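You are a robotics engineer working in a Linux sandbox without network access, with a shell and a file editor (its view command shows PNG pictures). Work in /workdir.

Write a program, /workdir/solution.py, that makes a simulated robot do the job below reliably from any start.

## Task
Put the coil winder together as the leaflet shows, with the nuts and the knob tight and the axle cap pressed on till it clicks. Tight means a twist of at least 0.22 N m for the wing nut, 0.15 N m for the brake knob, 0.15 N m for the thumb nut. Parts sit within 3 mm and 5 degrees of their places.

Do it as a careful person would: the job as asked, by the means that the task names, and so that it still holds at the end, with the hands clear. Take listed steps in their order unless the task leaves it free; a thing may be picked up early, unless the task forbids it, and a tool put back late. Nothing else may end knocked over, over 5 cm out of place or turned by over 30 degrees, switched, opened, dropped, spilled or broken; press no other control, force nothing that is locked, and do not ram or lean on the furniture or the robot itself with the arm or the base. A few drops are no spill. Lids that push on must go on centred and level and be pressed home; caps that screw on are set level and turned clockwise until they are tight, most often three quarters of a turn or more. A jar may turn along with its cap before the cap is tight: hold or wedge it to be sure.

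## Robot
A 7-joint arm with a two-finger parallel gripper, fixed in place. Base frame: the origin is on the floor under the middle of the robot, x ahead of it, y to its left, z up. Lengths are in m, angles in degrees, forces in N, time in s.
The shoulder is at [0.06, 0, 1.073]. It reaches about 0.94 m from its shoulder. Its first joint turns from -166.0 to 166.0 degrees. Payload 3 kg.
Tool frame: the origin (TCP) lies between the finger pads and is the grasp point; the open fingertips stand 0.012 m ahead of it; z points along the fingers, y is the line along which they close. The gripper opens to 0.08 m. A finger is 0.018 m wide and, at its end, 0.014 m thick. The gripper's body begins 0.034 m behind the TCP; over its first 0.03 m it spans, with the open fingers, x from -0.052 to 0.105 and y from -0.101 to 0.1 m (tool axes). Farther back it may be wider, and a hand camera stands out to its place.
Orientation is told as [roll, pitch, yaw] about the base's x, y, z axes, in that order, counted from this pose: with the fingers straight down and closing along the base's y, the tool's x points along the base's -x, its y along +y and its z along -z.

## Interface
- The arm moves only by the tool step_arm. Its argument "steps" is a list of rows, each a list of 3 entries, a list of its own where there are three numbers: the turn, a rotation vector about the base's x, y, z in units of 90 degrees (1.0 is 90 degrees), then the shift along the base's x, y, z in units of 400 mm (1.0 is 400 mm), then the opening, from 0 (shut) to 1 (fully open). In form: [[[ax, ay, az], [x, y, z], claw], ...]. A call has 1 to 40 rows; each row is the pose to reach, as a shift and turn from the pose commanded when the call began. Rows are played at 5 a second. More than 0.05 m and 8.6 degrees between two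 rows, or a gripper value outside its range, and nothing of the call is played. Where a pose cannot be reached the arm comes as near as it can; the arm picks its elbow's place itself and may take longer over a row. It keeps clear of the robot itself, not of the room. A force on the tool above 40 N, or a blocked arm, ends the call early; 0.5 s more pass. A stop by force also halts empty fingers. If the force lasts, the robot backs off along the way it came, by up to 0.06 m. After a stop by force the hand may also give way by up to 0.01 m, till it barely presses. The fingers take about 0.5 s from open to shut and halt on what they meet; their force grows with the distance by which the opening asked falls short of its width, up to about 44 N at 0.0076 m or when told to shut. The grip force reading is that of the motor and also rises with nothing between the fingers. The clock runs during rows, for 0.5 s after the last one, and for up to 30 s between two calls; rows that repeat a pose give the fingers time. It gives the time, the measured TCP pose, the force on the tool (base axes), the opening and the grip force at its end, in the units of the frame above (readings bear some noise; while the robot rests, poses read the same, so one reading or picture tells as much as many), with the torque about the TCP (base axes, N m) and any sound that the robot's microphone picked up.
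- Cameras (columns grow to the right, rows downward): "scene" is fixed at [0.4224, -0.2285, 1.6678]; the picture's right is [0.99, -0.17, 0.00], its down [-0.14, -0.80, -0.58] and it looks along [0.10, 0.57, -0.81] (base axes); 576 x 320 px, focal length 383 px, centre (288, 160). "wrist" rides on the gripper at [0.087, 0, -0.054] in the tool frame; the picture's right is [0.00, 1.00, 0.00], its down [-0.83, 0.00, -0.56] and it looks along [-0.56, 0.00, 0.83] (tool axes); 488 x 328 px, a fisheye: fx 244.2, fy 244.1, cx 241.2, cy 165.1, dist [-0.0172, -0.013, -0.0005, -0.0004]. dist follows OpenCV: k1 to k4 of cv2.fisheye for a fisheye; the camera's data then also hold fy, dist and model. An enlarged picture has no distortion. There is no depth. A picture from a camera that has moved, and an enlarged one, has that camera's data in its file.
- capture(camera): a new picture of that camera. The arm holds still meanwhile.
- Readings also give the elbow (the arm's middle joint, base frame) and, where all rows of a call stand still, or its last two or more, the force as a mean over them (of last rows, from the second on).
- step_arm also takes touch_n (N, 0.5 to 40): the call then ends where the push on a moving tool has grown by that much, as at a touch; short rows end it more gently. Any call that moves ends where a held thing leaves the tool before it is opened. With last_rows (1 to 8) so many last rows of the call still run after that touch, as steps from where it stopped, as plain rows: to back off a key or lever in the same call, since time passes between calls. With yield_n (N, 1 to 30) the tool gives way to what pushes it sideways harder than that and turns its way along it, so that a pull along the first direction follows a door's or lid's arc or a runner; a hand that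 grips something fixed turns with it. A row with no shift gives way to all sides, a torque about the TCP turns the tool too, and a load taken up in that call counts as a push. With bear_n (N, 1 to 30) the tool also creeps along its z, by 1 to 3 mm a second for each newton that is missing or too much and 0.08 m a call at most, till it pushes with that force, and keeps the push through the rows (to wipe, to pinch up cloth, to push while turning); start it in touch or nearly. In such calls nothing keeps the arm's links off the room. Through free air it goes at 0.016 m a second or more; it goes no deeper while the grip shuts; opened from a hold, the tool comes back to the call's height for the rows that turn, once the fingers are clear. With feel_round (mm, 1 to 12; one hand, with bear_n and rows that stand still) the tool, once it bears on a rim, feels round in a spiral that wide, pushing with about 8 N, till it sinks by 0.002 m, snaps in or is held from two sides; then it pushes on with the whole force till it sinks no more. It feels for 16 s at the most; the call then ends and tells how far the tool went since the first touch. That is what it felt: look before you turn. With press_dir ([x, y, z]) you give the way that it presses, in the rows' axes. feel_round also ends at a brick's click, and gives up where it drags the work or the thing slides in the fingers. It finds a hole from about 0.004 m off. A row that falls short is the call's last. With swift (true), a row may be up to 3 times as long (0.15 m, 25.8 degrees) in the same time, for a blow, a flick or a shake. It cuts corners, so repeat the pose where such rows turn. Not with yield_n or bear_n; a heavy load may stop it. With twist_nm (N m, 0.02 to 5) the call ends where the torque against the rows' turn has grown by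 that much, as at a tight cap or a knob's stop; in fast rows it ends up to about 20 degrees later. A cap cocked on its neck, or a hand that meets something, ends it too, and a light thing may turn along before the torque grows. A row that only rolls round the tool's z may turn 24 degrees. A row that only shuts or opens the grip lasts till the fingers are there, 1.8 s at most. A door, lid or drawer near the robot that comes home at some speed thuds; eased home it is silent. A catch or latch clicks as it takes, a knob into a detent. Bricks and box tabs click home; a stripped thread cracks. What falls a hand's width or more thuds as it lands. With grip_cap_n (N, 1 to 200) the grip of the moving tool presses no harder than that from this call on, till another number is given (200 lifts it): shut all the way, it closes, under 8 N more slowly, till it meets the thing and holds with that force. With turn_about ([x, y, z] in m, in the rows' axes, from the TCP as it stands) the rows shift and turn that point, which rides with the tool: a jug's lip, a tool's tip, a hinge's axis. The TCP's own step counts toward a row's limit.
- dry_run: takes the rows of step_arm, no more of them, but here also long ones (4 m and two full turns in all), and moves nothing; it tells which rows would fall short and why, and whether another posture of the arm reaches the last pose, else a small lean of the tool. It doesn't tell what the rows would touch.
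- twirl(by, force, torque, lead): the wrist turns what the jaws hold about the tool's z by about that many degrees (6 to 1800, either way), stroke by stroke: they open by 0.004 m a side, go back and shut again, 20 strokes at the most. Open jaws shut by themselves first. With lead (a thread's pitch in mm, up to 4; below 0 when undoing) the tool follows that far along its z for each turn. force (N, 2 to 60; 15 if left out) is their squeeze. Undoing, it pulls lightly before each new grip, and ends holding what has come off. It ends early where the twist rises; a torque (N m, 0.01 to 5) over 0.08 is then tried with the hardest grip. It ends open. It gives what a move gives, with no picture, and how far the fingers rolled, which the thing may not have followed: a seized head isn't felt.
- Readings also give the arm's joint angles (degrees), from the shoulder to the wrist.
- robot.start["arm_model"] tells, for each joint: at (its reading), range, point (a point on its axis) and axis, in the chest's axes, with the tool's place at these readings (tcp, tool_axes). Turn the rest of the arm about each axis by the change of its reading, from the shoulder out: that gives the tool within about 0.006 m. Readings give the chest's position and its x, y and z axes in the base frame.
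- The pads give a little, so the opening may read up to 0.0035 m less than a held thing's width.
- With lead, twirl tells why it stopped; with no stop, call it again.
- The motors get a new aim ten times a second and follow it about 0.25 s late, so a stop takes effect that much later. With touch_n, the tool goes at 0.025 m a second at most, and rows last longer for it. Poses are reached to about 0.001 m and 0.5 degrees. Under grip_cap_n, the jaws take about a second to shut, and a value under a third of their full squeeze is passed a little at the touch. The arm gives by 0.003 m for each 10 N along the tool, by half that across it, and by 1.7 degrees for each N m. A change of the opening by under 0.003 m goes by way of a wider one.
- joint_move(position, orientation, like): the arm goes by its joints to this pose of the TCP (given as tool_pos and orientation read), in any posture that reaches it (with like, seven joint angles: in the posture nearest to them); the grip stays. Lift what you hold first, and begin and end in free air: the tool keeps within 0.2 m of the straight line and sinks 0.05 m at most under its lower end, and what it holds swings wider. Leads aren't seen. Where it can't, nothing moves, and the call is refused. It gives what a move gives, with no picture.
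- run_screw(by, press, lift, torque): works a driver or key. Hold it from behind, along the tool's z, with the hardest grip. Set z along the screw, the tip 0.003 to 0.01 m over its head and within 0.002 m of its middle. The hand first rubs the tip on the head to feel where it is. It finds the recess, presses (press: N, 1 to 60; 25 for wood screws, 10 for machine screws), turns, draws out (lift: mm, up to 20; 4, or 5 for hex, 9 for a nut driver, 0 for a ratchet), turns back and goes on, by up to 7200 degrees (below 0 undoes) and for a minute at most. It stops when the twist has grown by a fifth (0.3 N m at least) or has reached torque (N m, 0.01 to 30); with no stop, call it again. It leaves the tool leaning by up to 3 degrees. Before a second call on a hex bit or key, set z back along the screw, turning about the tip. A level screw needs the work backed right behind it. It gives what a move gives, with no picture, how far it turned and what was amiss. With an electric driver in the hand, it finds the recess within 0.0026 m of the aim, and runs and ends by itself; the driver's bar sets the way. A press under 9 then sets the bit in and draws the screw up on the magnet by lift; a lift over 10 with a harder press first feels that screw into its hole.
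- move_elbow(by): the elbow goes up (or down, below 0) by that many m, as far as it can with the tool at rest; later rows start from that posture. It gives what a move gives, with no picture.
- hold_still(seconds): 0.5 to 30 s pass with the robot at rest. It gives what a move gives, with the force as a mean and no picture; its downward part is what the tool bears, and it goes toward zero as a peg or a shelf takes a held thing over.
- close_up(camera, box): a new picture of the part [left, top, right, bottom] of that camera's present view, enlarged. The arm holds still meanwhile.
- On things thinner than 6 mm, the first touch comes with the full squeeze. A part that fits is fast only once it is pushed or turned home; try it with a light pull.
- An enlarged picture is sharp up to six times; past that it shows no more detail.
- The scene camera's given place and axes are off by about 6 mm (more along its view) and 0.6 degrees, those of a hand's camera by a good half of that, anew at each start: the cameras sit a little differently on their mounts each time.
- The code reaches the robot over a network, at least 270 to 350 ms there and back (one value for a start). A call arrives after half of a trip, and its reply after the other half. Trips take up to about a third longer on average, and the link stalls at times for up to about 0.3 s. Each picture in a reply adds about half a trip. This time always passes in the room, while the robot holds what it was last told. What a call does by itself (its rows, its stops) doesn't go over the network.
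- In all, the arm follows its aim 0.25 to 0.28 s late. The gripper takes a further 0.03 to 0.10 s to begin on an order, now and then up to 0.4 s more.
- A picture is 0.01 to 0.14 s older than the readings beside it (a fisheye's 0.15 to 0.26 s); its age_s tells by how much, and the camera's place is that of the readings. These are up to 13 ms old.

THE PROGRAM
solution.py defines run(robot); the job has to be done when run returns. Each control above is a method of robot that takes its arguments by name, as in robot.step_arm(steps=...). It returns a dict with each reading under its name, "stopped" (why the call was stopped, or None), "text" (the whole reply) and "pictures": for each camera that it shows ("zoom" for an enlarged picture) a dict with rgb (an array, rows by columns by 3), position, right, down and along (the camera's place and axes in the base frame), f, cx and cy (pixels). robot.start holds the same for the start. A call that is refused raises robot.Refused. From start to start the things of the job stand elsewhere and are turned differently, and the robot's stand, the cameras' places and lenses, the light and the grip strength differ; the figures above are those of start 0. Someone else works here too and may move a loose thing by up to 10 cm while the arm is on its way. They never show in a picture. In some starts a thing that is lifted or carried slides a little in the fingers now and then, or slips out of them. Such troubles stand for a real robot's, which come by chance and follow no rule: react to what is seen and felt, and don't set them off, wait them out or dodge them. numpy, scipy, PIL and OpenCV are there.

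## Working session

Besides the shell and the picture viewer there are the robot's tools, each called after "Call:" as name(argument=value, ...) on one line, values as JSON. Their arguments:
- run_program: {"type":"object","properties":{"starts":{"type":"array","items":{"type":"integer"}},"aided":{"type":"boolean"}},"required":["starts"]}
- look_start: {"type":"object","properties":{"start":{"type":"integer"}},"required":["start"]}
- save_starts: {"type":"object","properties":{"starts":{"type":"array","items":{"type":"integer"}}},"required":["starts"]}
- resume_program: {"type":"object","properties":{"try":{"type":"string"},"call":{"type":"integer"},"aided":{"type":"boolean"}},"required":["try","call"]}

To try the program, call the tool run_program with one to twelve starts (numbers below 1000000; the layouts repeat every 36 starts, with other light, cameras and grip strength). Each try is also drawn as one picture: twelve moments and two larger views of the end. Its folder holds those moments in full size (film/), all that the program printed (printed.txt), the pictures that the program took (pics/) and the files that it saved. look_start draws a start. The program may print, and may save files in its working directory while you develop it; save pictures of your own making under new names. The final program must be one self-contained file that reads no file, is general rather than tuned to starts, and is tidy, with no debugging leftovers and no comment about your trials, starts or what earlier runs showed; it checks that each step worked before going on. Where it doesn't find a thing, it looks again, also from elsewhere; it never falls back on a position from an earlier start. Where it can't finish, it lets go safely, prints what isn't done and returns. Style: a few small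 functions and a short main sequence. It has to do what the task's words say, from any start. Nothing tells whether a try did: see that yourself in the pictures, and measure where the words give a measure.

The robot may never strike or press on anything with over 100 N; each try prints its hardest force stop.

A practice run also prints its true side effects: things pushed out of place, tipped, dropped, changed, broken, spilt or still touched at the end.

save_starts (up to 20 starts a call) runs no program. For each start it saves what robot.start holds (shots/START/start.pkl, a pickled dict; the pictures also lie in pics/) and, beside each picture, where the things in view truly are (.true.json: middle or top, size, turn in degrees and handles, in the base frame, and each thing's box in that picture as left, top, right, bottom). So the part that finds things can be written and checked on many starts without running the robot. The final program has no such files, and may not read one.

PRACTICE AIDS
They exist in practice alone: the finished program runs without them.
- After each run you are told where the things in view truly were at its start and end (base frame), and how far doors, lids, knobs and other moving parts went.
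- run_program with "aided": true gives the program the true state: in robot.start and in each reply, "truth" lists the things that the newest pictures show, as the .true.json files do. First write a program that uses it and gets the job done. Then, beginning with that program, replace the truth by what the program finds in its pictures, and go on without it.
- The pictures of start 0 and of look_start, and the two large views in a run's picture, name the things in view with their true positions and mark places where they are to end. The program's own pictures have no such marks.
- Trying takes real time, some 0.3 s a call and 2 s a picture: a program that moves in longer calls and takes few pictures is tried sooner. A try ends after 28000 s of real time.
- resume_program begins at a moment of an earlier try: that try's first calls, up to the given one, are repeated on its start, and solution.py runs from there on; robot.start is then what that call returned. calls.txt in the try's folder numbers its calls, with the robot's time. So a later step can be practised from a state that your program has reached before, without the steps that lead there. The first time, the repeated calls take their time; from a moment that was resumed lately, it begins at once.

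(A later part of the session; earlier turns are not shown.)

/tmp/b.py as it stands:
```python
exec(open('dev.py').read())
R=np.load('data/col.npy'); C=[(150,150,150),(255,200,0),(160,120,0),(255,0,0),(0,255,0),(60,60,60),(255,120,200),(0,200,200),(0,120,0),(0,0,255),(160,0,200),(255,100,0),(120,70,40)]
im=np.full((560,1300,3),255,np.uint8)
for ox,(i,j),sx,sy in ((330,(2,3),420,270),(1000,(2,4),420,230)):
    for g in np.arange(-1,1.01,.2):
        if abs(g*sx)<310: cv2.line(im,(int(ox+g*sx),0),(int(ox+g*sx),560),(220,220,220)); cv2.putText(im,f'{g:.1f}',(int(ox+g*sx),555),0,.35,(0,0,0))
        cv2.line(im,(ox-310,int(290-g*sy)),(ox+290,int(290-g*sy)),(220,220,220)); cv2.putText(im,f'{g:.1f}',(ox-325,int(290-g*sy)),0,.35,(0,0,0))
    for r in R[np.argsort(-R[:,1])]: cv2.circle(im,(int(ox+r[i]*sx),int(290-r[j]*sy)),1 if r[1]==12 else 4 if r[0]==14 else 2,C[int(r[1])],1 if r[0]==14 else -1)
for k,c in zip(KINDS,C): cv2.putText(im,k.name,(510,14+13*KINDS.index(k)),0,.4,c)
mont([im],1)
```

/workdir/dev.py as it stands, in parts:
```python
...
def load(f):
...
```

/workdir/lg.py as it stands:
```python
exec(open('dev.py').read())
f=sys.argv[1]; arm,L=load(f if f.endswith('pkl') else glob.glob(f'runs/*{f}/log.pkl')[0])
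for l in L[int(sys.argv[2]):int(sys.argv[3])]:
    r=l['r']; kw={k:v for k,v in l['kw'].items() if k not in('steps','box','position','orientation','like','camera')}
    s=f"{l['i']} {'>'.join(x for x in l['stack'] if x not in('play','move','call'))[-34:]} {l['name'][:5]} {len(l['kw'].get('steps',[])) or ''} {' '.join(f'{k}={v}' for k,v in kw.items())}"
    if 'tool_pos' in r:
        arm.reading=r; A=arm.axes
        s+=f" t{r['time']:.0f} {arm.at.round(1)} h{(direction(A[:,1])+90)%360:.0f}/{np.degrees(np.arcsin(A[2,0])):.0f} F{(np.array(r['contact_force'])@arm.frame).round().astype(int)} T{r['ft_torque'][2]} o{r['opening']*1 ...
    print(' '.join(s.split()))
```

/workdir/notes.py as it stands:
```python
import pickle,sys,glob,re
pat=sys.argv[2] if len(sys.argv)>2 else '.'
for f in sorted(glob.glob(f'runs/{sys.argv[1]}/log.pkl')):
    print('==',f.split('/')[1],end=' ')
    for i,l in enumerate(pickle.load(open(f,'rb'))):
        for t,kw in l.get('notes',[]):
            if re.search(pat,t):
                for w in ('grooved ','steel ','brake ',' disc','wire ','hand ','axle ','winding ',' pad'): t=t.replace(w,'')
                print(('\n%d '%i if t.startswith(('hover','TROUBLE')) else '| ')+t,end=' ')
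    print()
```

```bash
cd /workdir; cat src/b.py
```

```text
@dataclass(frozen=True)
class Drum:
    """An upright cylinder; without a bottom, just a circle on a part's top or underside."""
    radius: float
    top: float
    bottom: float = None
    x: float = 0.0
    y: float = 0.0

    @property
    def tip(self):
        return np.array([self.x, self.y, self.top], float)

    def slant(self, eye):
        return spread(eye - self.tip) / np.linalg.norm(eye - self.tip)

    def arc(self, eye, turns):
        turns = turns + direction(eye - self.tip)
        return np.c_[self.tip + self.radius * toward(turns), toward(turns + 90)]

    def outline(self, eye):
        """Rows of a point and a tangent along the edges that are seen from eye."""
        turns = np.linspace(-180, 180, 4 * int(np.sqrt(self.radius) * 2.5), endpoint=False)
        rim = self.arc(eye, turns)
        if self.bottom is None:
            return rim if (eye[2] > self.top) == (self.top > 0) else rim[:0]
        near, drop = np.abs(turns) < 90, np.r_[UP * (self.top - self.bottom), 0, 0, 0]
        count = int(2.5 * np.sqrt(drop[2]) * self.slant(eye))
        sides = [np.r_[row[:3], UP] - drop * (i + 0.5) / count for row in self.arc(eye, np.array([-90, 90])) for i in range(count)]
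        return np.vstack([rim[near | (eye[2] > self.top)], (rim - drop)[near | (eye[2] < self.bottom)], *sides])


class Groove(Drum):
    """A line around a drum's waist, which counts the more, the more it is seen from the side."""

    def outline(self, eye):
        return self.arc(eye, np.linspace(-65, 65, int(20 * self.slant(eye) ** 2)))


@dataclass(frozen=True)
class Line:
    """Straight edges through the given corners."""
    corners: tuple

    def outline(self, eye):
        corners, rows = np.array(self.corners, float), []
        for start, edge in zip(corners, np.diff(corners, axis=0)):
            length = np.linalg.norm(edge)
            count = int(1.5 * np.sqrt(length))
            rows += [np.r_[start + edge * (i + 0.5) / count, edge / length] for i in range(count)]
        return np.array(rows)


def outline(eye, shapes, at, axes):
    rows = np.vstack([shape.outline((eye - at) @ axes) for shape in shapes])
    return at + rows[:, :3] @ axes.T, rows[:, 3:] @ axes.T


def match(view, shapes, at, axes, shifts, blur):
    """How well the shapes' edges agree with the picture at each shift, from -1 to 1."""
    points, tangents = outline(view.at, shapes, at, axes)
    along = (view.project(points + 0.1 * tangents) - view.project(points)) @ [1, 1j]
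    doubled = np.exp(2j * np.angle(along))
    seen = view.sample(view.edges(blur), points + shifts[:, None])
    return (seen[..., 0] @ doubled.real + seen[..., 1] @ doubled.imag) / len(points)


def locate(view, shapes, at, span, turns=(np.eye(3),)):
    """Score, place and axes of the shapes' best match within span of at, at the same height."""
    pixel = np.linalg.norm(at - view.at) / view.focal
    step = max(pixel, span / 14)
    while True:
        blur = float(np.clip(round(0.7 * step / pixel), 1, 6))
        shifts = grid(0, span, span, step).reshape(-1, 3)
        scores = np.array([match(view, shapes, at, axes, shifts, blur) for axes in turns])
        turn, shift = np.unravel_index(scores.argmax(), scores.shape)
        at = at + shifts[shift]
        if step < 0.5 * pixel:
            return scores.max(), at, turns[turn]
        span, step = 1.4 * step, step / 3


ROLLER_PINS = [Drum(3, 29.5, 16, x, y) for x, y in ((-30, -10.25), (-15, 10.25), (0, -10.25), (15, 10.25), (30, -10.25))]
COVER_STUDS = [Drum(3, 44, 16, 0, y) for y in (-34, 34)]
BRAKE_STUD = Drum(3, 58.4, 16, -74, 0)
SPOOL_STUD = Drum(4, 81.2, 16, -137, 12)
BUSHING = Drum(11, 36.3, 16, 98, 4)
AXLE = Drum(5, 60, 16, 133, 24)
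PIN_TIPS = [Drum(3, 28.5, None, pin.x, pin.y) for pin in ROLLER_PINS]
STUD_SHOULDERS = [Drum(5.5, 28.5, 16, stud.x, stud.y) for stud in COVER_STUDS]
LANDMARKS = [*PIN_TIPS, replace(BUSHING, radius=4.2, bottom=None), replace(AXLE, top=59.2, bottom=None)]


@dataclass(frozen=True, eq=False)
class Kind:
    """A sort of part. Its origin is the middle of its foot."""
    name: str
    colour: str
    body: Drum
    marks: tuple
    period: int = 0
    count: int = 1
    stands_at: float = 0.0

    @property
    def shapes(self):
        return self.marks if self is COVER else (self.body, *self.marks)

    @property
    def extent(self):
        return {COVER: 50, WING_NUT: 21, MANDREL: 28}.get(self, self.body.radius)

    @property
    def middle(self):
        return UP * (self.body.top + self.body.bottom) / 2


@dataclass(eq=False)
class Part:
    kind: Kind
    at: np.ndarray
    axes: np.ndarray
    score: float = 0.0
    evidence: float = 0.0

    @property
    def face(self):
        return self.at + self.axes @ self.kind.body.tip

    @property
    def middle(self):
        return self.at + self.axes @ self.kind.middle

    @property
    def lean(self):
        return direction([self.axes[2, 2], spread(self.axes[:, 2])])

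    @property
    def upright(self):
        return self.lean < 7

    @property
    def floor(self):
        return min(self.at[2], self.seen_from(self.at - 1000 * UP)[:, 2].min())

    def seen_from(self, eye):
        return outline(eye, (self.kind.body, *self.kind.marks), self.at, self.axes)[0]

    def overturned(self):
        return replace(self, at=2 * self.middle - self.at, axes=self.axes * [-1, 1, -1])

    def rim(self):
        return self.face + 0.8 * self.kind.body.radius * toward(np.arange(0.0, 360, 15)) @ self.axes.T


def ring(radius, z, y=0.0):
    return Drum(radius, z, None, 0, y)


def bore(radius, z, y=0.0):
    return ring(radius, z, y), ring(radius, 0, y)


COVER_EDGE = ((26, 43), (26, 20), (29.5, 20), (29.5, -20), (26, -20), (26, -43), (-26, -43))
COVER_MARKS = (*(Line([(s * x, s * y, 8) for x, y in COVER_EDGE]) for s in (-1, 1)), ring(3.5, 8, -34), ring(3.5, 8, 34))
WINGS = tuple(Line([(11.5 * s, y, 18), (17 * s, y, 20), (21 * s, y, 15)]) for s in (-1, 1) for y in (-2, 2))
ROLLER = Kind("grooved roller", "grey", Drum(11, 11.5, 0.4), (*bore(3.25, 12), Groove(9.8, 6)), count=5)
COVER = Kind("roller cover", "yellow", Drum(29.5, 8, 0), COVER_MARKS, 180)
THUMB_NUT = Kind("thumb nut", "yellow", Drum(11, 8.2, 0), (*bore(3.3, 9), ring(10.2, 9)), count=2)
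FELT = Kind("felt pad", "red", Drum(14, 7.6, 0), bore(3.3, 8), count=2)
SPRING = Kind("steel spring", "grey", Drum(6, 19.3, 0.7), (*bore(4.5, 19.3), Drum(6, 19.3, 10)))
KNOB = Kind("brake knob", "grey", Drum(13.8, 11.3, 0), bore(3.3, 12))
CORK = Kind("cork disc", "tan", Drum(23.9, 7.6, 0), bore(4.45, 8))
SPOOL = Kind("wire spool", "white", Drum(29, 50, 0), bore(4.45, 50))
WING_NUT = Kind("wing nut", "grey", Drum(9, 10.5, 0), (*bore(4.25, 11.1), *WINGS, *WINGS), 180)
WHEEL = Kind("hand wheel", "blue", Drum(29, 13.3, 0), (*bore(5.25, 16), ring(25.2, 15.5), Drum(4.9, 42.5, 16, 20)), 360)
CAP = Kind("axle cap", "white", Drum(9, 12.1, 0), (Groove(9, 7), ring(5.2, 0)))
MANDREL = Kind("winding mandrel", "yellow", Drum(10.6, 33.3, 18), (Drum(3.4, 123.4, 34),) * 2, stands_at=8)
KINDS = (ROLLER, COVER, THUMB_NUT, FELT, SPRING, KNOB, CORK, SPOOL, WING_NUT, WHEEL, CAP, MANDREL)


def tones(view):
    """Warmth, coolness and lightness of each pixel."""
    red, green, blue = np.moveaxis(np.log(cv2.GaussianBlur(view.rgb.astype(np.float32), (0, 0), 0.8) + 10), 2, 0)
    return np.dstack([red - green, blue - green, green])


def table_tone(view):
    seen = view.sample(tones(view), grid(np.array([0.0, -130, 0]), 250, 60, 5))
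    return np.median(seen[seen[..., 2] > 0], 0)


def colours(view):
    """Masks of the kit's colours, judged against the wood of the table."""
    seen = tones(view)
    wood = np.vstack([seen[spread(seen - view.wood) < 0.09], view.wood])
    warm, cool, light = np.moveaxis(seen - np.median(wood, 0), 2, 0)
    grey = (cool - warm > 0.27) & (warm > -0.42) & (cool < 0.45)
    pale_gold = (warm + cool < -0.09) & (warm > -0.45) & (cool < 0.1) & (light > 0.2)
    masks = dict(grey=grey, white=grey & (light > 0.4), red=warm > 0.25, blue=cool > 0.45,
                 yellow=(cool < -0.32) | pale_gold & (warm + cool < -0.33), tan=pale_gold & (cool > -0.32))
    masks["kit"] = np.any(list(masks.values()), 0)
    masks["wood"] = (np.hypot(warm, cool) < 0.16) & (np.abs(light) < 0.8) & ~masks["tan"]
    return {name: mask.astype(np.float32) for name, mask in masks.items()}


def spots(view, mask, kind, middle, span):
    """Places around middle where the mask has a patch as large as the kind's top."""
    step, radius = 2, kind.body.radius
    places = grid(at_height(middle, kind.stands_at), span + radius, span + radius, step)
    distance = spread(grid(0, radius + 10, radius + 10, step))
    inside, around = distance < radius, (distance > radius + 4) & (distance < radius + 10)
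    kernel = (inside / inside.sum() - 0.8 * around / around.sum()).astype(np.float32)
    fit = cv2.filter2D(view.sample(mask, places + kind.body.tip), -1, kernel)
    fit = cv2.GaussianBlur(fit, (0, 0), radius / 4 / step)
    peaks = (fit > 0.16) & (fit == cv2.dilate(fit, inside.astype(np.uint8)))
    return places[peaks][np.argsort(-fit[peaks])]


def fit_part(view, kind, at, span, axes=np.eye(3)):
    """A part of that kind, moved by up to span and turned on the spot to where it best matches the picture."""
    for half, step, within in ((kind.period / 2, 5, span), (min(kind.period, 5), 0.5, 1)):
        turns = [spin("z", yaw) @ axes for yaw in np.arange(-half, half + 0.1, step)]
        score, at, axes = locate(view, kind.shapes, at, within, turns)
    return Part(kind, at, axes, score, (score - 0.2) * len(outline(view.at, kind.shapes, at, axes)[0]))


def detect(view, middle, span, hidden):
    """The parts that the picture shows around middle."""
    masks, guesses, parts = colours(view), [], []
    for kind in KINDS:
        places = [at for at in spots(view, masks[kind.colour], kind, middle, span) if not hidden(view, at)]
        guesses += [fit_part(view, kind, at, {COVER: 20, MANDREL: 12}.get(kind, 7)) for at in places[:25]]
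    for guess in sorted(guesses, key=lambda part: -part.evidence):
        pixel = np.linalg.norm(guess.face - view.at) / view.focal
        apart = [np.linalg.norm(view.project(guess.face) - view.project(part.face)) * pixel
                 > 0.8 * (guess.kind.body.radius + part.kind.body.radius) for part in parts]
        if guess.score > 0.25 and all(apart):
            parts.append(guess)
    return parts


def blobs(mask, places):
    """The middles of the mask's patches that are large enough to be a part, largest first."""
    _, labels, stats, _ = cv2.connectedComponentsWithStats((cv2.blur(mask, (5, 5)) > 0.5).astype(np.uint8))
    return [places[labels == label].mean(0) for label in np.argsort(-stats[:, -1]) if label and 12 < stats[label, -1] < 2500]


def patchiness(view, kind, places):
    """How much the picture shows an unexplained patch of the kind's size at each of the places."""
    size = kind.body.radius * view.focal / view.at[2]
    inner, outer = (cv2.GaussianBlur(view.unexplained, (0, 0), share * size) for share in (0.5, 1.5))
    return view.sample(inner - 0.6 * outer, places)


def cover(view, part, shifts):
    """How well the part's silhouette covers an unexplained patch at each shift, from -1 to 1."""
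    points, middle = outline(view.at, part.kind.shapes, part.at, part.axes)[0], part.middle
    hull = points[cv2.convexHull(view.project(points).astype(np.float32), returnPoints=False)[:, 0]] - middle
    hull = np.vstack([hull, (hull + np.roll(hull, 1, 0)) / 2])
    beyond = hull * (1 + 2.5 / np.linalg.norm(hull, axis=1, keepdims=True))
    core, rim, outside = (view.sample(view.unexplained, middle + ring + shifts[:, None]).mean(1) for ring in (0.55 * hull, 0.87 * hull, beyond))
    return (core + rim) / 2 - outside


def attitudes(kind, leans):
    """Axes of the part as it may lean by these angles."""
    return [spin("ZYZ", (way, lean, yaw - way * (lean == 0))) for lean in leans
            for way in np.linspace(0, 360, 1 + int((120 if kind is MANDREL else 20.5) * toward(lean)[1]), endpoint=False)
            for yaw in range(0, kind.period or 1, 22 if lean else 10)]


def ranked_fits(views, kind, middles, turns, slack):
    """For each of the turns, the part at the one of the middles where all the pictures show it best."""
    fits, blur, middle = [], max(round(slack * views[0].focal / views[0].at[2]), 1), np.median(middles, 0)
    for axes in turns:
        part = Part(kind, middle - axes @ kind.middle, axes)
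        scores = np.array([match(view, kind.shapes, part.at, axes, middles - middle, blur) + 0.4 * cover(view, part, middles - middle)
                           for view in views])
        scores = (2 * scores.mean(0) + scores.min(0)) / 3
        fits.append(Part(kind, middles[scores.argmax()] - axes @ kind.middle, axes, scores.max()))
    return sorted(fits, key=lambda part: -part.score)


def polish(views, part, resting):
    """Improves the part's match by small shifts and turns; a resting one keeps its height and lean."""
    def lattice(*reaches):
        return np.array(list(product(*(range(-reach, reach + 1) for reach in reaches))))

    shifts, turns = (lattice(8, 8, 0), lattice(0, 0, 1)) if resting else (lattice(2, 2, 2), lattice(1, 1, 1))
    lever = {MANDREL: 1, COVER: 2.5}.get(part.kind, 4)
    for step in (1.5, 1.5, 1.5, 0.8, 0.8, 0.4, 0.4):
        axes = [spin("xyz", lever * step * turn) @ part.axes for turn in turns]
        part = ranked_fits(views, part.kind, part.middle + step * shifts, axes, 0.3 + 0.6 * step)[0]
    return part


def fit_resting(views, kind, places, lean=0):
    """The best match of a part that stands or lies on one of the places."""
    middles = places + (kind.body.radius * UP if lean % 180 else kind.middle)
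    guesses = ranked_fits(views, kind, middles, attitudes(kind, [lean]), 1.7)[:4]
    return max((polish(views, guess, True) for guess in guesses), key=lambda part: part.score)


def fit_leaning(views, kind, middles):
    """The best matches of a part that leans anyhow, with its middle near one of those given."""
    leans = range(10, {COVER: 50, WING_NUT: 180, WHEEL: 180, CAP: 180, MANDREL: 110}.get(kind, 90), 15)
    for guess in ranked_fits(views, kind, middles, attitudes(kind, leans), 1.7)[:8]:
        part = polish(views, guess, False)
        yield part if kind.period else replace(part, axes=spin("ZY", (direction(part.axes[:, 2]), part.lean)))


def best_rectangle(mask, places, size, yaws):
    """Fill, middle and yaw of the rectangle that best fits the mask, which is sampled at the places."""
    step, best = places[0, 1, 0] - places[0, 0, 0], (-np.inf, None, None)
    for yaw in yaws:
        beyond = (np.abs(grid(0, 260, 260, step) @ spin("z", yaw))[..., :2] - np.array(size) / 2).max(2)
        kernel = ((beyond < 0) * 1.5 - (beyond < 25) * 0.5) / (beyond < 0).sum()
        fill = cv2.filter2D(mask, -1, kernel.astype(np.float32), borderType=cv2.BORDER_REPLICATE)
        if fill.max() > best[0]:
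            best = (fill.max(), at_height(places.reshape(-1, 3)[fill.argmax()], 0), yaw)
    return best


def find_plate(arm, view):
    """Lays the work frame on the green plate, if the picture shows it."""
    places = grid(at_height(arm.shoulder, PLATE_TOP), 900, 900, 4)
    red, green, blue = np.moveaxis(view.sample(cv2.blur(view.rgb, (3, 3)), places).astype(np.float32), 2, 0)
    mask = ((green > 1.12 * red + 3) & (green > 0.95 * blue)).astype(np.float32)
    mask -= (np.minimum(red, blue) > 140) | (blue > 1.3 * green)
    fill, middle, yaw = best_rectangle(mask, places, PLATE_SIZE, range(0, 180, 2))
    if fill < 0.6:
        return False
    if toward(yaw + 90) @ (middle - arm.shoulder) < 0:
        yaw -= 180
    arm.move_frame(middle - spin("z", yaw) @ PLATE_MIDDLE, yaw)
    return True


def search_plate(arm):
    """Finds the plate roughly and brings the hand's camera over it."""
    found = find_plate(arm, arm.scene()) or find_plate(arm, arm.look())
    for bearing in (0, 45, 90, -45, -90):
        arm.move(arm.outlook(np.zeros(3) if found else arm.to_work(at_height(600 * toward(bearing), TABLE_HEIGHT))))
        above, found = found, find_plate(arm, arm.look())
        if above and found:
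            return
    raise Missing("the winder's plate is not in sight")


def shown(view, marks):
    half = len(view.rgb) / 2
    return [mark for mark in marks if np.abs(view.project(mark.tip) - half).max() < half - 25]


def sight_pins(view, span):
    """Pairs of a pin's tip and the pixel that shows it, found roughly by the pattern of their shine."""
    if len(shown(view, PIN_TIPS)) < len(PIN_TIPS):
        return []
    tips, red = np.array([pin.tip for pin in PIN_TIPS]), view.rgb[..., 0].astype(np.float32)
    blur = 2 * view.focal / np.linalg.norm(view.at - tips[2])
    shine = cv2.GaussianBlur(red, (0, 0), blur) - cv2.GaussianBlur(red, (0, 0), 2 * blur)
    places = np.vstack([tips @ spin("z", yaw) + grid(0, span, span, 1).reshape(-1, 1, 3) for yaw in range(-5, 6)])
    return list(zip(tips, view.project(places[view.sample(shine, places).min(1).argmax()])))


def sight_landmarks(view, span):
    """Pairs of a point of the plate and the pixel that shows it."""
    fits = [(mark, *locate(view, [mark], np.zeros(3), span)) for mark in shown(view, LANDMARKS)]
    return [(mark.tip, view.project(at + mark.tip)) for mark, score, at, _ in fits if score > 0.33]


def calibrate(arm):
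    """Fits the camera's mount and the plate's place to pictures of its pins from several sides; tells whether it could."""
    shots = [(arm.look(28 * UP, 150).picture, arm.at, arm.axes)]
    for x, z, side in ((0, 150, 90), (-110, 150, 180), (110, 115, 180), (0, 115, 270), (110, 115, 350), (-110, 150, 350)):
        at = np.array([x, -5.0, z])
        arm.move(Pose(at, arm.bearing(at) + side))
        for point in [28 * UP] + [(BUSHING.tip + AXLE.tip) / 2] * (x > 0):
            shots.append((arm.look(point, 125).picture, arm.at, arm.axes))

    def views(fit):
        turn, mount = spin("z", fit[8]), CAMERA_AXES @ spin("xyz", fit[3:6])
        return [View(picture, (at + axes @ (CAMERA_AT + fit[:3]) - [*fit[6:8], 0]) @ turn, turn.T @ axes @ mount)
                for picture, at, axes in shots]

    def errors(fit, sightings):
        return np.concatenate([(view.project(point) - pixel) * np.linalg.norm(point - view.at) / view.focal
                               for view, seen in zip(views(fit), sightings) for point, pixel in seen] + [0.1 * fit[3:6]])

    fit = np.zeros(9)
    for sight, span in ((sight_pins, 25), (sight_landmarks, 2.5), (sight_landmarks, 1.5)):
        sightings = [sight(view, span) for view in views(fit)]
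        result = least_squares(errors, fit, loss="soft_l1", f_scale=0.3, args=(sightings,))
        fit = result.x
    note("cal", len(result.fun), *np.percentile(np.abs(result.fun), [50, 100]))  #DEV
    if (np.abs(result.fun) < 0.6).sum() < 62:
        return False
    arm.mount_at, arm.mount_axes = CAMERA_AT + fit[:3], CAMERA_AXES @ spin("xyz", fit[3:6])
    arm.move_frame(np.array([*fit[6:8], 0]), fit[8])
    return True


@dataclass
class Leaflet:
    """The leaning card; at is the middle of the line on which it stands."""
    at: np.ndarray
    axes: np.ndarray
    HALF_WIDTH, HEIGHT, DEPTH, LEAN = 210.0, 270.0, 140.0, 0.44

    def distance(self, points):
        x, y, z = np.moveaxis((points - self.at) @ self.axes, -1, 0)
        return np.max([np.abs(x) - self.HALF_WIDTH, 0.9 * (self.LEAN * z - y), y - self.DEPTH, z - self.HEIGHT], 0)

    def hides(self, view, point):
        return self.distance(np.linspace(point, view.at, 80)).min() < 0


def find_leaflet(view):
    places = grid(np.array([0.0, 170, 0]), 450, 140, 3)
    paper = view.sample(1 - colours(view)["wood"], places)
    paper[(np.abs(places[..., 0]) < 210) & (places[..., 1] < 82)] = 0
    fill, middle, yaw = best_rectangle(paper, places, (2 * Leaflet.HALF_WIDTH + 10, 60), range(-20, 21))
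    side, up = Leaflet.HALF_WIDTH, 130
    rim = Line([(-side, Leaflet.LEAN * up, up), (-side, 0, 1), (0, 0, 1), (side, 0, 1), (side, Leaflet.LEAN * up, up)])
    _, at, axes = locate(view, [rim], middle - 30 * toward(yaw + 90), 8, [spin("z", yaw + d / 2) for d in range(-3, 4)])
    return Leaflet(at, axes)
```

```bash
cd /workdir; cat > /tmp/a.py <<'E'
import pickle,glob,collections,re
for f in sorted(glob.glob('runs/027_start*/log.pkl')):
    L=pickle.load(open(f,'rb')); c=collections.Counter(); ex={}
    for i,l in enumerate(L):
        if l['name']=='dry_run':
            t=l['r']['text']; k=re.sub(r'[-\d.]+','#',t)[:110]; k=(l['stack'][-4] if len(l['stack'])>3 else '', re.sub(r'row #.*?\(','(',k))
            c[k]+=1; ex[k]=(i,t)
    print(f)
    for k,v in c.most_common(6): print('  ',v,k[0],ex[k][0],ex[k][1][:300].replace('\n',' '))
E
python3 /tmp/a.py
```

```text
runs/027_start1/log.pkl
   42 glance 692 every row is in reach
   35 plan_grasp 696 every row is in reach
   21 approach 697 every row is in reach
   15 resting_poses 673 every row is in reach
   15 put_down 675 every row is in reach
   10 set_on 706 every row is in reach
runs/027_start14/log.pkl
   31 plan_grasp 939 every row is in reach
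   22 set_on 715 every row is in reach
   21 approach 924 every row is in reach
   18 glance 110 every row is in reach
   10 resting_poses 938 every row is in reach
   10 put_down 940 every row is in reach
runs/027_start2/log.pkl
   155 glance 1394 every row is in reach
   38 approach 1332 every row is in reach
   29 plan_grasp 1331 every row is in reach
   22 resting_poses 849 every row is in reach
   17 <genexpr> 1304 every row is in reach
   14 set_on 1341 every row is in reach
runs/027_start36/log.pkl
   35 glance 589 every row is in reach
   30 plan_grasp 593 every row is in reach
   22 resting_poses 566 every row is in reach
   18 approach 594 every row is in reach
   13 put_down 568 every row is in reach
   8 set_on 436 would fall short: row 6, 7 (row 6: joint 7 at its end (1 is at the shoulder); short by 0.002 m and 14.0 degrees; another posture of the arm reaches the last pose)
runs/027_start4/log.pkl
   34 glance 332 every row is in reach
   8 plan_grasp 339 every row is in reach
   8 approach 340 every row is in reach
   6  300 every row is in reach
   6 set_on 352 every row is in reach
   2 resting_poses 176 every row is in reach
runs/027_start44/log.pkl
   48 plan_grasp 1221 every row is in reach
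   32 approach 1206 every row is in reach
   30 set_on 978 every row is in reach
   23 glance 1177 every row is in reach
   16 resting_poses 1220 every row is in reach
   16 put_down 1222 every row is in reach
runs/027_start73/log.pkl
   60 glance 635 every row is in reach
   26 plan_grasp 659 every row is in reach
   18 approach 643 every row is in reach
   10  569 every row is in reach
   10 resting_poses 658 every row is in reach
   10 put_down 660 every row is in reach
runs/027_start82/log.pkl
   64 glance 650 every row is in reach
   32 glance 805 would fall short: row 1, 2, 3, 4 (row 1: joint 1, 6, 7 at its end (1 is at the shoulder); short by 0.039 m and 0.0 degrees; another posture of the arm reaches the last pose)
   24 glance 806 would fall short: row 1, 2, 3, 4, 5, 6 (row 1: joint 1, 6, 7 at its end (1 is at the shoulder); short by 0.039 m and 0.0 degrees; another posture of the arm reaches the last pose)
   22 plan_grasp 740 every row is in reach
   16 approach 655 every row is in reach
   14 glance 795 would fall short: row 2, 3, 4 (row 2: joint 1, 6, 7 at its end (1 is at the shoulder); short by 0.016 m and 7.0 degrees; another posture of the arm reaches the last pose)
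```

```bash
cd /workdir; cat > /tmp/a.py <<'E'
import pickle,glob,collections,re
for f in sorted(glob.glob('runs/027_start*/log.pkl')):
    L=pickle.load(open(f,'rb')); n=0
    print(f)
    for i,l in enumerate(L):
        if l['name']=='dry_run' and 'set_on' in l['stack'] and 'short' in l['r']['text']:
            n+=1
            if n<4: print('  ',i,l['stack'][-3:],len(l['kw']['steps']),l['r']['text'][17:140].replace('\n',' '))
E
python3 /tmp/a.py; python3 lg.py 027_start14 727 745; python3 notes.py '027_start[2]' 'TROUBLE|stray|down|drag|fallen|GOT|DONE|depth|felt'
```

```text
runs/027_start1/log.pkl
   349 ['good_poses', '<genexpr>', 'can_follow'] 10  row 6, 7, 8, 9, 10 (row 6: joint 7 at its end (1 is at the shoulder); short by 0.015 m and 102.0 degrees; another posture 
   350 ['good_poses', '<genexpr>', 'can_follow'] 12  row 7, 8, 9, 10, 11, 12 (row 7: joint 2, 7 at its end (1 is at the shoulder); short by 0.015 m and 103.0 degrees; another 
   373 ['good_poses', '<genexpr>', 'can_follow'] 10  row 6, 7, 8, 9, 10 (row 6: joint 7 at its end (1 is at the shoulder); short by 0.015 m and 101.0 degrees; another posture 
runs/027_start14/log.pkl
   741 ['good_poses', '<genexpr>', 'can_follow'] 9  row 6, 7, 8, 9 (row 6: joint 7 at its end (1 is at the shoulder); short by 0.007 m and 82.0 degrees; another posture of th
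   742 ['good_poses', '<genexpr>', 'can_follow'] 11  row 7, 8, 9, 10, 11 (row 7: joint 7 at its end (1 is at the shoulder); short by 0.004 m and 83.0 degrees; another posture 
   765 ['good_poses', '<genexpr>', 'can_follow'] 9  row 6, 7, 8, 9 (row 6: joint 7 at its end (1 is at the shoulder); short by 0.007 m and 82.0 degrees; another posture of th
runs/027_start2/log.pkl
runs/027_start36/log.pkl
   268 ['good_poses', '<genexpr>', 'can_follow'] 7  row 6, 7 (row 6: joint 7 at its end (1 is at the shoulder); short by 0.002 m and 14.0 degrees; another posture of the arm 
   269 ['good_poses', '<genexpr>', 'can_follow'] 9  row 7, 8, 9 (row 7: joint 7 at its end (1 is at the shoulder); short by 0.001 m and 14.0 degrees; another posture of the a
   292 ['good_poses', '<genexpr>', 'can_follow'] 7  row 6, 7 (row 6: joint 7 at its end (1 is at the shoulder); short by 0.002 m and 14.0 degrees; another posture of the arm 
runs/027_start4/log.pkl
runs/027_start44/log.pkl
   141 ['good_poses', '<genexpr>', 'can_follow'] 7  row 6, 7 (row 6: joint 7 at its end (1 is at the shoulder); short by 0.025 m and 111.0 degrees; another posture of the arm
   142 ['good_poses', '<genexpr>', 'can_follow'] 9  row 7, 8, 9 (row 7: joint 7 at its end (1 is at the shoulder); short by 0.023 m and 110.0 degrees; another posture of the 
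   306 ['good_poses', '<genexpr>', 'can_follow'] 7  row 6, 7 (row 6: joint 7 at its end (1 is at the shoulder); short by 0.001 m and 10.0 degrees; another posture of the arm 
runs/027_start73/log.pkl
runs/027_start82/log.pkl
727 carry_out>inspect>look>settle hold_ seconds=0.5 t1098 [-74.6 -0.6 111.3] h200/0 F[0 0 0] T-0.02 o19.7 q8,128,86
728 carry_out>inspect>look close
729 sp>good_poses><genexpr>>can_follow dry_r 2
730 proach>travel><genexpr>>can_follow dry_r 3
731 rry_out>fetch>grip>approach>travel step_ 4 t1101 [ -59.5 -156.7 110.5] h200/-0 F[-1 0 0] T0.01 o41.9 q11,158,85
732 fetch>grip>approach>travel>descend step_ 1 t1102 [ -60. -156.3 105.9] h200/0 F[0 0 1] T0.05 o41.9 q11,158,85
733 ut>fetch>grip>approach>look>settle hold_ seconds=0.5 t1103 [ -60. -156.4 105.9] h200/0 F[0 0 0] T0.0 o41.9 q11,158,85
734 carry_out>fetch>grip>approach>look close
735 carry_out>fetch>grip>approach step_ 1 t1105 [ -60. -154.9 105.7] h200/0 F[-1 0 -1] T0.02 o41.9 q11,158,86
736 carry_out>fetch>grip>feel step_ 20 touch_n=5 t1110 [ -59.8 -154.7 14.5] h200/0 F[ 1 0 -1] T-0.02 o41.9 q3,154,93
737 carry_out>fetch>grip>fingers step_ 2 grip_cap_n=20 t1112 [ -59.7 -154.8 14.5] h200/0 F[ 0 0 -1] T-0.01 o26.6 q3,154,93
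738 y_out>fetch>sight_held>look>settle hold_ seconds=0.5 t1113 [ -59.8 -154.7 14.5] h200/0 F[1 1 0] T-0.01 o26.6 q3,154,93
739 carry_out>fetch>sight_held>look close
740 carry_out>fetch step_ 4 t1115 [ -59.5 -154.3 39.7] h200/0 F[0 0 0] T-0.02 o26.6 q5,155,92
741 on>good_poses><genexpr>>can_follow dry_r 9
742 on>good_poses><genexpr>>can_follow dry_r 11
743 es>good_poses><genexpr>>can_follow dry_r 2
744 sp>good_poses><genexpr>>can_follow dry_r 2
== 027_start2 | down cap [-270. 40. 0.] 0.0 180 [-1. 0.1 -0.1] | stray cap 0.91 [-270.4 40. 0. ] 0.0 [-270. 40. 0.] 
138 TROUBLE made flip cap 
143 hover fallen cap 270.0 -22 | down cap [-310. -200. 0.] 54.0 90 [ 0.2 -0.3 -1.7] | stray cap 0.56 [-305.4 -196.2 9. ] 90.0 [-310. -200. 0.] 0:0.52 
198 hover fallen cap 71.14 -8 | down cap [-250. -200. 0.] 54.0 0 [-0.2 0.2 -0.5] | stray cap 0.62 [-251.1 -208.6 0. ] 0.0 [-250. -200. 0.] 90:0.40 
233 TROUBLE it does not lie as it seemed to 
239 hover fallen cap 270.0 -22 | down cap [ 310. -200. 0.] 54.0 90 [-0.2 -0.3 -0.6] | stray cap 0.67 [ 320.4 -195.1 9. ] 90.0 [ 310. -200. 0.] 0:0.57 
276 hover fallen cap 194.57 -8 | down cap [ 310. -200. 0.] 54.0 0 [-0. -0.3 -0.7] | stray cap 0.9 [ 310.4 -198.1 0. ] 0.0 [ 310. -200. 0.] | GOT cap | down cap [ 160. -160. 0.] 0.0 0 [ 0.2 -0.4 -0.2] | depth 4.8 | DONE wheel | depth 4.6 | DONE cap 
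407 TROUBLE made mandrel [ 15.3 -55.1 81.2] | stray mandrel 0.69 [ -49.1 -170.1 9. ] 86.02 [ -61.1 -150.3 0. ] 0:0.14 
430 hover fallen mandrel 293.05 30 | depth -0.31 | felt 3.39 [-0.3 -0.5 -3.4] 
474 TROUBLE mandrel it does not sit in its place [-46.3 -14.4 307.8] | stray mandrel 0.63 [98.3 4.5 31.6] 13.35 [102.6 21.6 0. ] 0:0.24 94:0.16 
498 hover fallen mandrel 257.86 0 
499 TROUBLE mandrel the fingers met something on the way down [ 90. -9.9 118.6] | stray mandrel 0.62 [98.5 4.5 31.8] 10.47 [102.8 22.8 0. ] 21:0.37 0:0.24 
524 hover fallen mandrel 263.77 0 
525 TROUBLE mandrel the fingers met something on the way down [ 89.6 -5.1 118.3] | stray mandrel 0.77 [98. 4.4 18. ] 0.0 [103.5 20.6 0. ] 94:0.22 | DONE mandrel 
576 TROUBLE made mandrel [ 140.1 -108.6 64.5] | stray mandrel 0.67 [ 136.4 -102.3 12.4] 94.0 [103.3 -89.8 0. ] 76:0.37 74:0.36 
598 hover fallen mandrel 250 0.0 | drag mandrel [ 136.4 -102.3 12.4] [ 14.2 -53.1 0. ] | stray mandrel 0.66 [ 149.1 -114.6 12.4] 94.0 [ 123.1 -103.3 0. ] 75:0.42 77:0.41 
626 hover fallen mandrel 250 0.0 | drag mandrel [ 149.1 -114.6 12.4] [121.2 70. 0. ] | stray mandrel 0.57 [ 168.1 -111.8 12.4] 94.0 [112.9 -89.5 0. ] 74:0.34 74:0.34 
654 hover fallen mandrel 250 0.0 | drag mandrel [ 168.1 -111.8 12.4] [ -7.8 -29. 0. ] | stray mandrel 0.61 [ 163.1 -126.9 12.4] 94.0 [ 135.3 -113.3 0. ] 76:0.40 76:0.40 
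682 hover fallen mandrel 339.5 38 | depth 5.04 
716 TROUBLE mandrel it does not sit in its place [-46.2 -15.6 306.8] | stray mandrel 0.62 [27.6 3.3 31.7] 97.75 [ 57.4 -12.5 0. ] 0:0.13 
740 hover fallen mandrel 320.43 8 | down mandrel [270. -30. 0.] 15.75 90 [-0.1 -0.5 0.8] | stray mandrel 0.61 [245.9 -22.4 12.4] 94.0 [270. -30. 0.] 0:0.15 
776 hover fallen mandrel 151.9 38 | depth -0.28 | felt 3.29 [-0.5 0.6 -3.3] 
821 TROUBLE mandrel it does not sit in its place [-51. -17.1 307.4] | stray mandrel 0.62 [-1.2 44.4 35. ] 105.44 [54.9 96.8 0. ] 94:0.51 93:0.45 
845 hover fallen mandrel 217.2 -15 | down mandrel [330. 0. 0.] -28.0 90 [-0.5 -0.5 -2. ] | stray mandrel 0.64 [3.036e+02 3.000e-01 1.240e+01] 94.0 [330. 0. 0.] 0:0.19 
881 hover fallen mandrel 180.1 38 | depth -0.31 | felt 3.27 [ 1.2 -0.6 -3.3] 
928 TROUBLE mandrel it does not sit in its place [-48.9 -16.2 307.2] | stray mandrel 0.74 [-21.6 146.7 12.4] 94.0 [ 30.9 158.9 0. ] 76:0.45 75:0.44 
952 hover fallen mandrel 270 -6.06 | drag mandrel [-21.6 146.7 12.4] [ 26. -15. 0.] | stray mandrel 0.75 [ 1.9 137.6 12.4] 94.0 [ 55.4 147.9 0. ] 72:0.46 69:0.44 
979 hover fallen mandrel 270 0.0 | drag mandrel [ 1.9 137.6 12.4] [30. 0. 0.] | stray mandrel 0.76 [ 30.5 141. 12.4] 94.0 [ 85.9 149.7 0. ] 77:0.45 73:0.43 
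1006 hover fallen mandrel 270 0.0 | drag mandrel [ 30.5 141. 12.4] [29. -7.8 0. ] | stray mandrel 0.75 [ 58.5 144.3 12.4] 94.0 [108.1 150.2 0. ] 76:0.47 71:0.45 
1033 hover fallen mandrel 270 0.0 | drag mandrel [ 58.5 144.3 12.4] [29. -7.8 0. ] | stray mandrel 0.74 [ 87.1 137.1 12.4] 94.0 [125.4 142.3 0. ] 0:0.00 
1060 hover fallen mandrel 270 0.0 | drag mandrel [ 87.1 137.1 12.4] [30. 0. 0.] | stray mandrel 0.76 [116.1 137.2 12.4] 94.0 [168.3 144.8 0. ] 0:0.00 
1087 hover fallen mandrel 260 0.0 | drag mandrel [116.1 137.2 12.4] [30. 0. 0.] 
1091 TROUBLE mandrel it cannot be gripped squarely [164.4 138.1 58.8] | stray mandrel 0.7 [144.5 143.8 12.4] 94.0 [195.9 149.2 0. ] 77:0.47 76:0.47 
1116 hover fallen mandrel 280 0.0 | drag mandrel [144.5 143.8 12.4] [29. -7.8 0. ] | stray mandrel 0.69 [173.6 135. 12.4] 94.0 [226.9 141.9 0. ] 72:0.28 0:0.00 
1143 hover fallen mandrel 270 0.0 | drag mandrel [173.6 135. 12.4] [-30. 0. 0.] | stray mandrel 0.71 [143.7 134.9 12.4] 94.0 [195.5 141.8 0. ] 0:0.00 
1170 hover fallen mandrel 290 0.0 | drag mandrel [143.7 134.9 12.4] [30. 0. 0.] | stray mandrel 0.7 [174.2 136.2 12.4] 94.0 [227.1 143.3 0. ] 0:0.00 
1197 hover fallen mandrel 270 0.0 | drag mandrel [174.2 136.2 12.4] [ 26. -15. 0.] | stray mandrel 0.64 [200.8 125.5 12.4] 94.0 [249.5 133.2 0. ] 0:0.15 
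1224 hover fallen mandrel 270 0.0 | drag mandrel [200.8 125.5 12.4] [ 27.5 -47.6 0. ] | stray mandrel 0.67 [210.1 121. 12.4] 94.0 [261.2 138.2 0. ] 0:0.19 
1251 hover fallen mandrel 260 0.0 | drag mandrel [210.1 121. 12.4] [ 14.2 -53.1 0. ] 
1255 TROUBLE mandrel it cannot be gripped squarely [243.3 71.2 50.4] | stray mandrel 0.47 [215.7 107.3 12.4] 94.0 [242.8 119.8 0. ] 76:0.45 76:0.44 
1280 hover fallen mandrel 260 0.0 | drag mandrel [215.7 107.3 12.4] [ 14.2 -53.1 0. ] | stray mandrel 0.58 [220.5 89.7 10. ] 89.08 [245.8 104. 0. ] 75:0.43 76:0.41 
1307 hover fallen mandrel 250 0.0 | drag mandrel [220.5 89.7 10. ] [ 36.2 -135.2 0. ] | stray mandrel 0.56 [225.9 70.5 9.4] 87.34 [249.8 83.7 0. ] 77:0.44 77:0.43 
1334 hover fallen mandrel 198.18 30 | depth 4.52 
1377 TROUBLE mandrel it does not sit in its place [-48.3 -18. 308.5] | stray mandrel 0.77 [23.9 72.1 29.7] 94.56 [31.9 25.8 0. ] 0:0.10 
1397 TROUBLE FAIL MANDREL ~~~~~~~~~~~~~~~~~~^^^^^^^^^^^^^^^^^^^^^^^^ File "solution.py", line 1481, in call assert _tm.time()-s.t0<4200,'too long' ^^^^^^^^^^^^^^^^^^^^ AssertionError: too long 
```

```bash
cd /workdir; python3 lg.py 027_start2 683 706; python3 notes.py '027_start2' 'held|left|aim' | tail -c 1500; python3 lg.py 027_start2 1343 1366
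```

```text
683 carry_out>fetch>grip>feel step_ 19 touch_n=5 t1297 [ 66.8 -91.5 16.9] h339/38 F[-1 0 0] T-0.02 o15.3 q-19,127,-30
684 carry_out>fetch>grip>fingers step_ 2 grip_cap_n=30 t1298 [ 66.8 -91.5 17. ] h339/38 F[ 0 0 -1] T0.04 o5.9 q-19,127,-30
685 y_out>fetch>sight_held>look>settle hold_ seconds=0.5 t1300 [ 66.8 -91.5 17. ] h339/38 F[-1 0 -1] T0.02 o5.9 q-19,127,-30
686 carry_out>fetch>sight_held>look close
687 carry_out>fetch step_ 4 t1302 [ 67. -91.5 42.8] h339/38 F[1 0 0] T0.02 o5.9 q-19,128,-30
688 on>good_poses><genexpr>>can_follow dry_r 4
689 set_on>travel><genexpr>>can_follow dry_r 5
690 carry_out>set_on>travel step_ 6 t1305 [ 66.4 -90.3 176.7] h339/38 F[ 1 1 -1] T-0.01 o5.9 q-21,129,-34
691 carry_out>set_on>travel step_ 13 t1308 [108. -1.9 175.9] h330/-56 F[-1 0 1] T0.02 o5.9 q-22,136,-140
692 rry_out>set_on>travel>descend>feel step_ 6 touch_n=5 t1311 [108.6 -2.1 151.7] h330/-56 F[0 0 0] T0.0 o5.9 q-21,135,-143
693 _out>set_on>sight_held>look>settle hold_ seconds=0.5 t1312 [108.7 -2. 151.8] h330/-56 F[-1 -1 -1] T0.01 o5.9 q-21,135,-143
694 carry_out>set_on>sight_held>look close
695 carry_out>set_on>feel step_ 7 touch_n=5 t1315 [106.6 -2.4 140.5] h330/-56 F[-1 -1 -1] T0.0 o5.9 q-21,135,-144
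696 carry_out>set_on>feel step_ 9 touch_n=5 t1318 [106.4 -2. 132.7] h330/-56 F[ 0 -1 0] T-0.02 o5.9 q-20,134,-145
697 carry_out>slide_down>feel step_ 4 touch_n=5 t1319 [106.5 -2.5 124.6] h330/-56 F[ 0 0 -2] T0.02 o5.9 q-20,134,-146
698 carry_out>slide_down>feel step_ 5 touch_n=5 t1321 [106.4 -1.9 119.8] h330/-56 F[ 0 1 -1] T-0.01 o5.9 q-20,134,-147
699 carry_out>let_go>fingers step_ 2 grip_cap_n=200 t1323 [106.3 -2. 119.9] h330/-56 F[0 0 0] T0.01 o13.6 q-20,134,-147
700 carry_out>let_go step_ 5 t1325 [105.8 -3.4 179.1] h330/-56 F[0 0 1] T0.03 o13.6 q-20,136,-139
701 carry_out>inspect>look>settle hold_ seconds=0.5 t1326 [105.9 -3.4 178.9] h330/-56 F[0 0 0] T0.01 o13.6 q-20,136,-139
702 carry_out>inspect>look close
703 glance>travel><genexpr>>can_follow dry_r 5
704 carry_out>inspect>glance>travel step_ 6 t1329 [108.2 -5.3 324.7] h330/-56 F[-1 0 0] T-0.04 o13.6 q-19,137,-117
705 carry_out>inspect>glance>travel step_ 11 t1332 [103.6 -59.3 326.2] h274/1 F[0 0 0] T-0.03 o13.6 q12,132,-2
== 027_start2 | held cap 0.36 [-0.2 0.1 0. ] 17.1 | held cap 0.33 [-0.3 0.1 0. ] 17.1 | held wheel 0.32 [-0.2 0.3 0. ] 57.6 | held wheel 0.27 [ 0.2 -0.1 0. ] 57.6 | aim [ 0.3 -0.5 2.6] 0.09 | left 0.7 | held cap 0.4 [-0.7 0.2 0. ] 17.2 | held cap 0.32 [-0.1 -0. 0. ] 17.2 | aim [0.5 0.6 3.3] 0 | held mandrel 0.24 [-0.9 0.1 0.2] 6.2 | held mandrel 0.23 [0.5 0.3 0.3] 5.2 | held mandrel 0.13 [ 0.1 0.9 -0.2] 5.8 | aim [0.1 0.8 2.6] 240 | left 9.09 | left -0.5 | held mandrel 0.17 [-0.5 -0.3 -0.4] 5.9 | held mandrel 0.04 [ 0.5 -0.5 -0.8] 5.9 | aim [0.3 0. 2.8] 330 | left -0.14 | held mandrel 0.21 [-0.6 -0.1 -0.5] 5.7 | held mandrel 0.3 [-0.8 0.1 1.1] 5.7 | aim [-0.6 -0.4 3.7] 240 | left -0.2 | held mandrel 0.26 [-0.1 0.2 -0.1] 5.8 | held mandrel 0.3 [-0.7 -0.1 1.1] 5.8 | aim [-0.5 0.4 3.4] 240 | left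 -0.54 | held mandrel 0.2 [ 0.8 -0. 0.4] 5.4 | held mandrel 0.1 [ 4.5 -10.6 -6.8] 5.5 | aim [ 0. -0.7 2.9] 240 | left -0.51 
1343 carry_out>set_on>travel step_ 3 t2866 [297.1 -9.2 168.4] h198/30 F[ 0 0 -1] T0.02 o5.5 q-14,110,32
1344 carry_out>set_on>travel step_ 13 t2871 [ 92.4 -10.9 167.2] h240/-57 F[0 0 0] T0.0 o5.5 q-69,152,61
1345 carry_out>set_on>travel step_ 1 t2873 [ 92.5 -7.9 166.7] h240/-57 F[1 0 0] T0.01 o5.5 q-69,151,61
1346 carry_out>set_on>travel>descend step_ 1 t2874 [ 92.8 -7.9 156. ] h240/-57 F[0 0 0] T-0.03 o5.5 q-67,151,62
1347 rry_out>set_on>travel>descend>feel step_ 7 touch_n=5 t2876 [ 92.3 -7.1 127.4] h240/-57 F[ 0 0 -1] T0.03 o5.5 q-62,149,64
1348 _out>set_on>sight_held>look>settle hold_ seconds=0.5 t2878 [ 92.1 -7.1 127.5] h240/-57 F[ 0 0 -1] T0.0 o5.5 q-62,149,64
1349 carry_out>set_on>sight_held>look close
1350 carry_out>set_on>feel step_ 10 touch_n=5 t2881 [ 86.6 4.6 116.1] h240/-57 F[-1 0 -1] T0.0 o5.5 q-61,146,65
1351 carry_out>set_on>feel step_ 9 touch_n=5 t2884 [ 86.3 4.2 108.7] h240/-57 F[ 0 0 -1] T0.01 o5.5 q-60,146,65
1352 carry_out>slide_down>feel step_ 4 touch_n=5 t2886 [ 86. 4.1 100.8] h240/-57 F[-1 0 1] T0.05 o5.6 q-59,145,66
1353 carry_out>slide_down>feel step_ 5 touch_n=5 t2888 [86.5 4.9 94.9] h240/-57 F[-1 1 0] T0.07 o5.6 q-58,144,66
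1354 carry_out>let_go>fingers step_ 2 grip_cap_n=200 t2889 [86.4 5. 94.9] h240/-57 F[0 0 1] T-0.06 o13.6 q-58,144,66
1355 carry_out>let_go step_ 6 t2891 [ 87.3 3.1 152.4] h240/-57 F[0 0 0] T0.01 o13.6 q-65,148,61
1356 carry_out>inspect>look>settle hold_ seconds=0.5 t2893 [ 87.3 3.2 152.3] h240/-57 F[ 1 0 -1] T0.01 o13.6 q-65,148,61
1357 carry_out>inspect>look close
1358 glance>travel><genexpr>>can_follow dry_r 4
1359 carry_out>inspect>glance>travel step_ 7 t2896 [ 86.1 5.4 324.9] h240/-57 F[0 0 0] T-0.02 o13.6 q-99,150,50
1360 carry_out>inspect>glance>travel step_ 9 t2900 [103.9 -60.6 326.3] h275/0 F[0 0 0] T0.01 o13.6 q-111,130,-30
1361 rry_out>inspect>glance>look>settle hold_ seconds=0.5 t2901 [103.9 -60.5 326.1] h275/1 F[ 0 0 -1] T-0.01 o13.6 q-111,130,-30
1362 carry_out>inspect>glance>look close
1363 glance>travel><genexpr>>can_follow dry_r 3
1364 y_out>inspect>glance>travel>anchor joint t2903 [102.5 -59.9 325. ] h275/1 F[-1 1 1] T0.0 o13.6 q-110,130,-30
1365 y_out>inspect>glance>travel>anchor joint t2904 [103.5 -59.2 325.2] h275/1 F[-1 -1 0] T0.02 o13.6 q-110,129,-30
```

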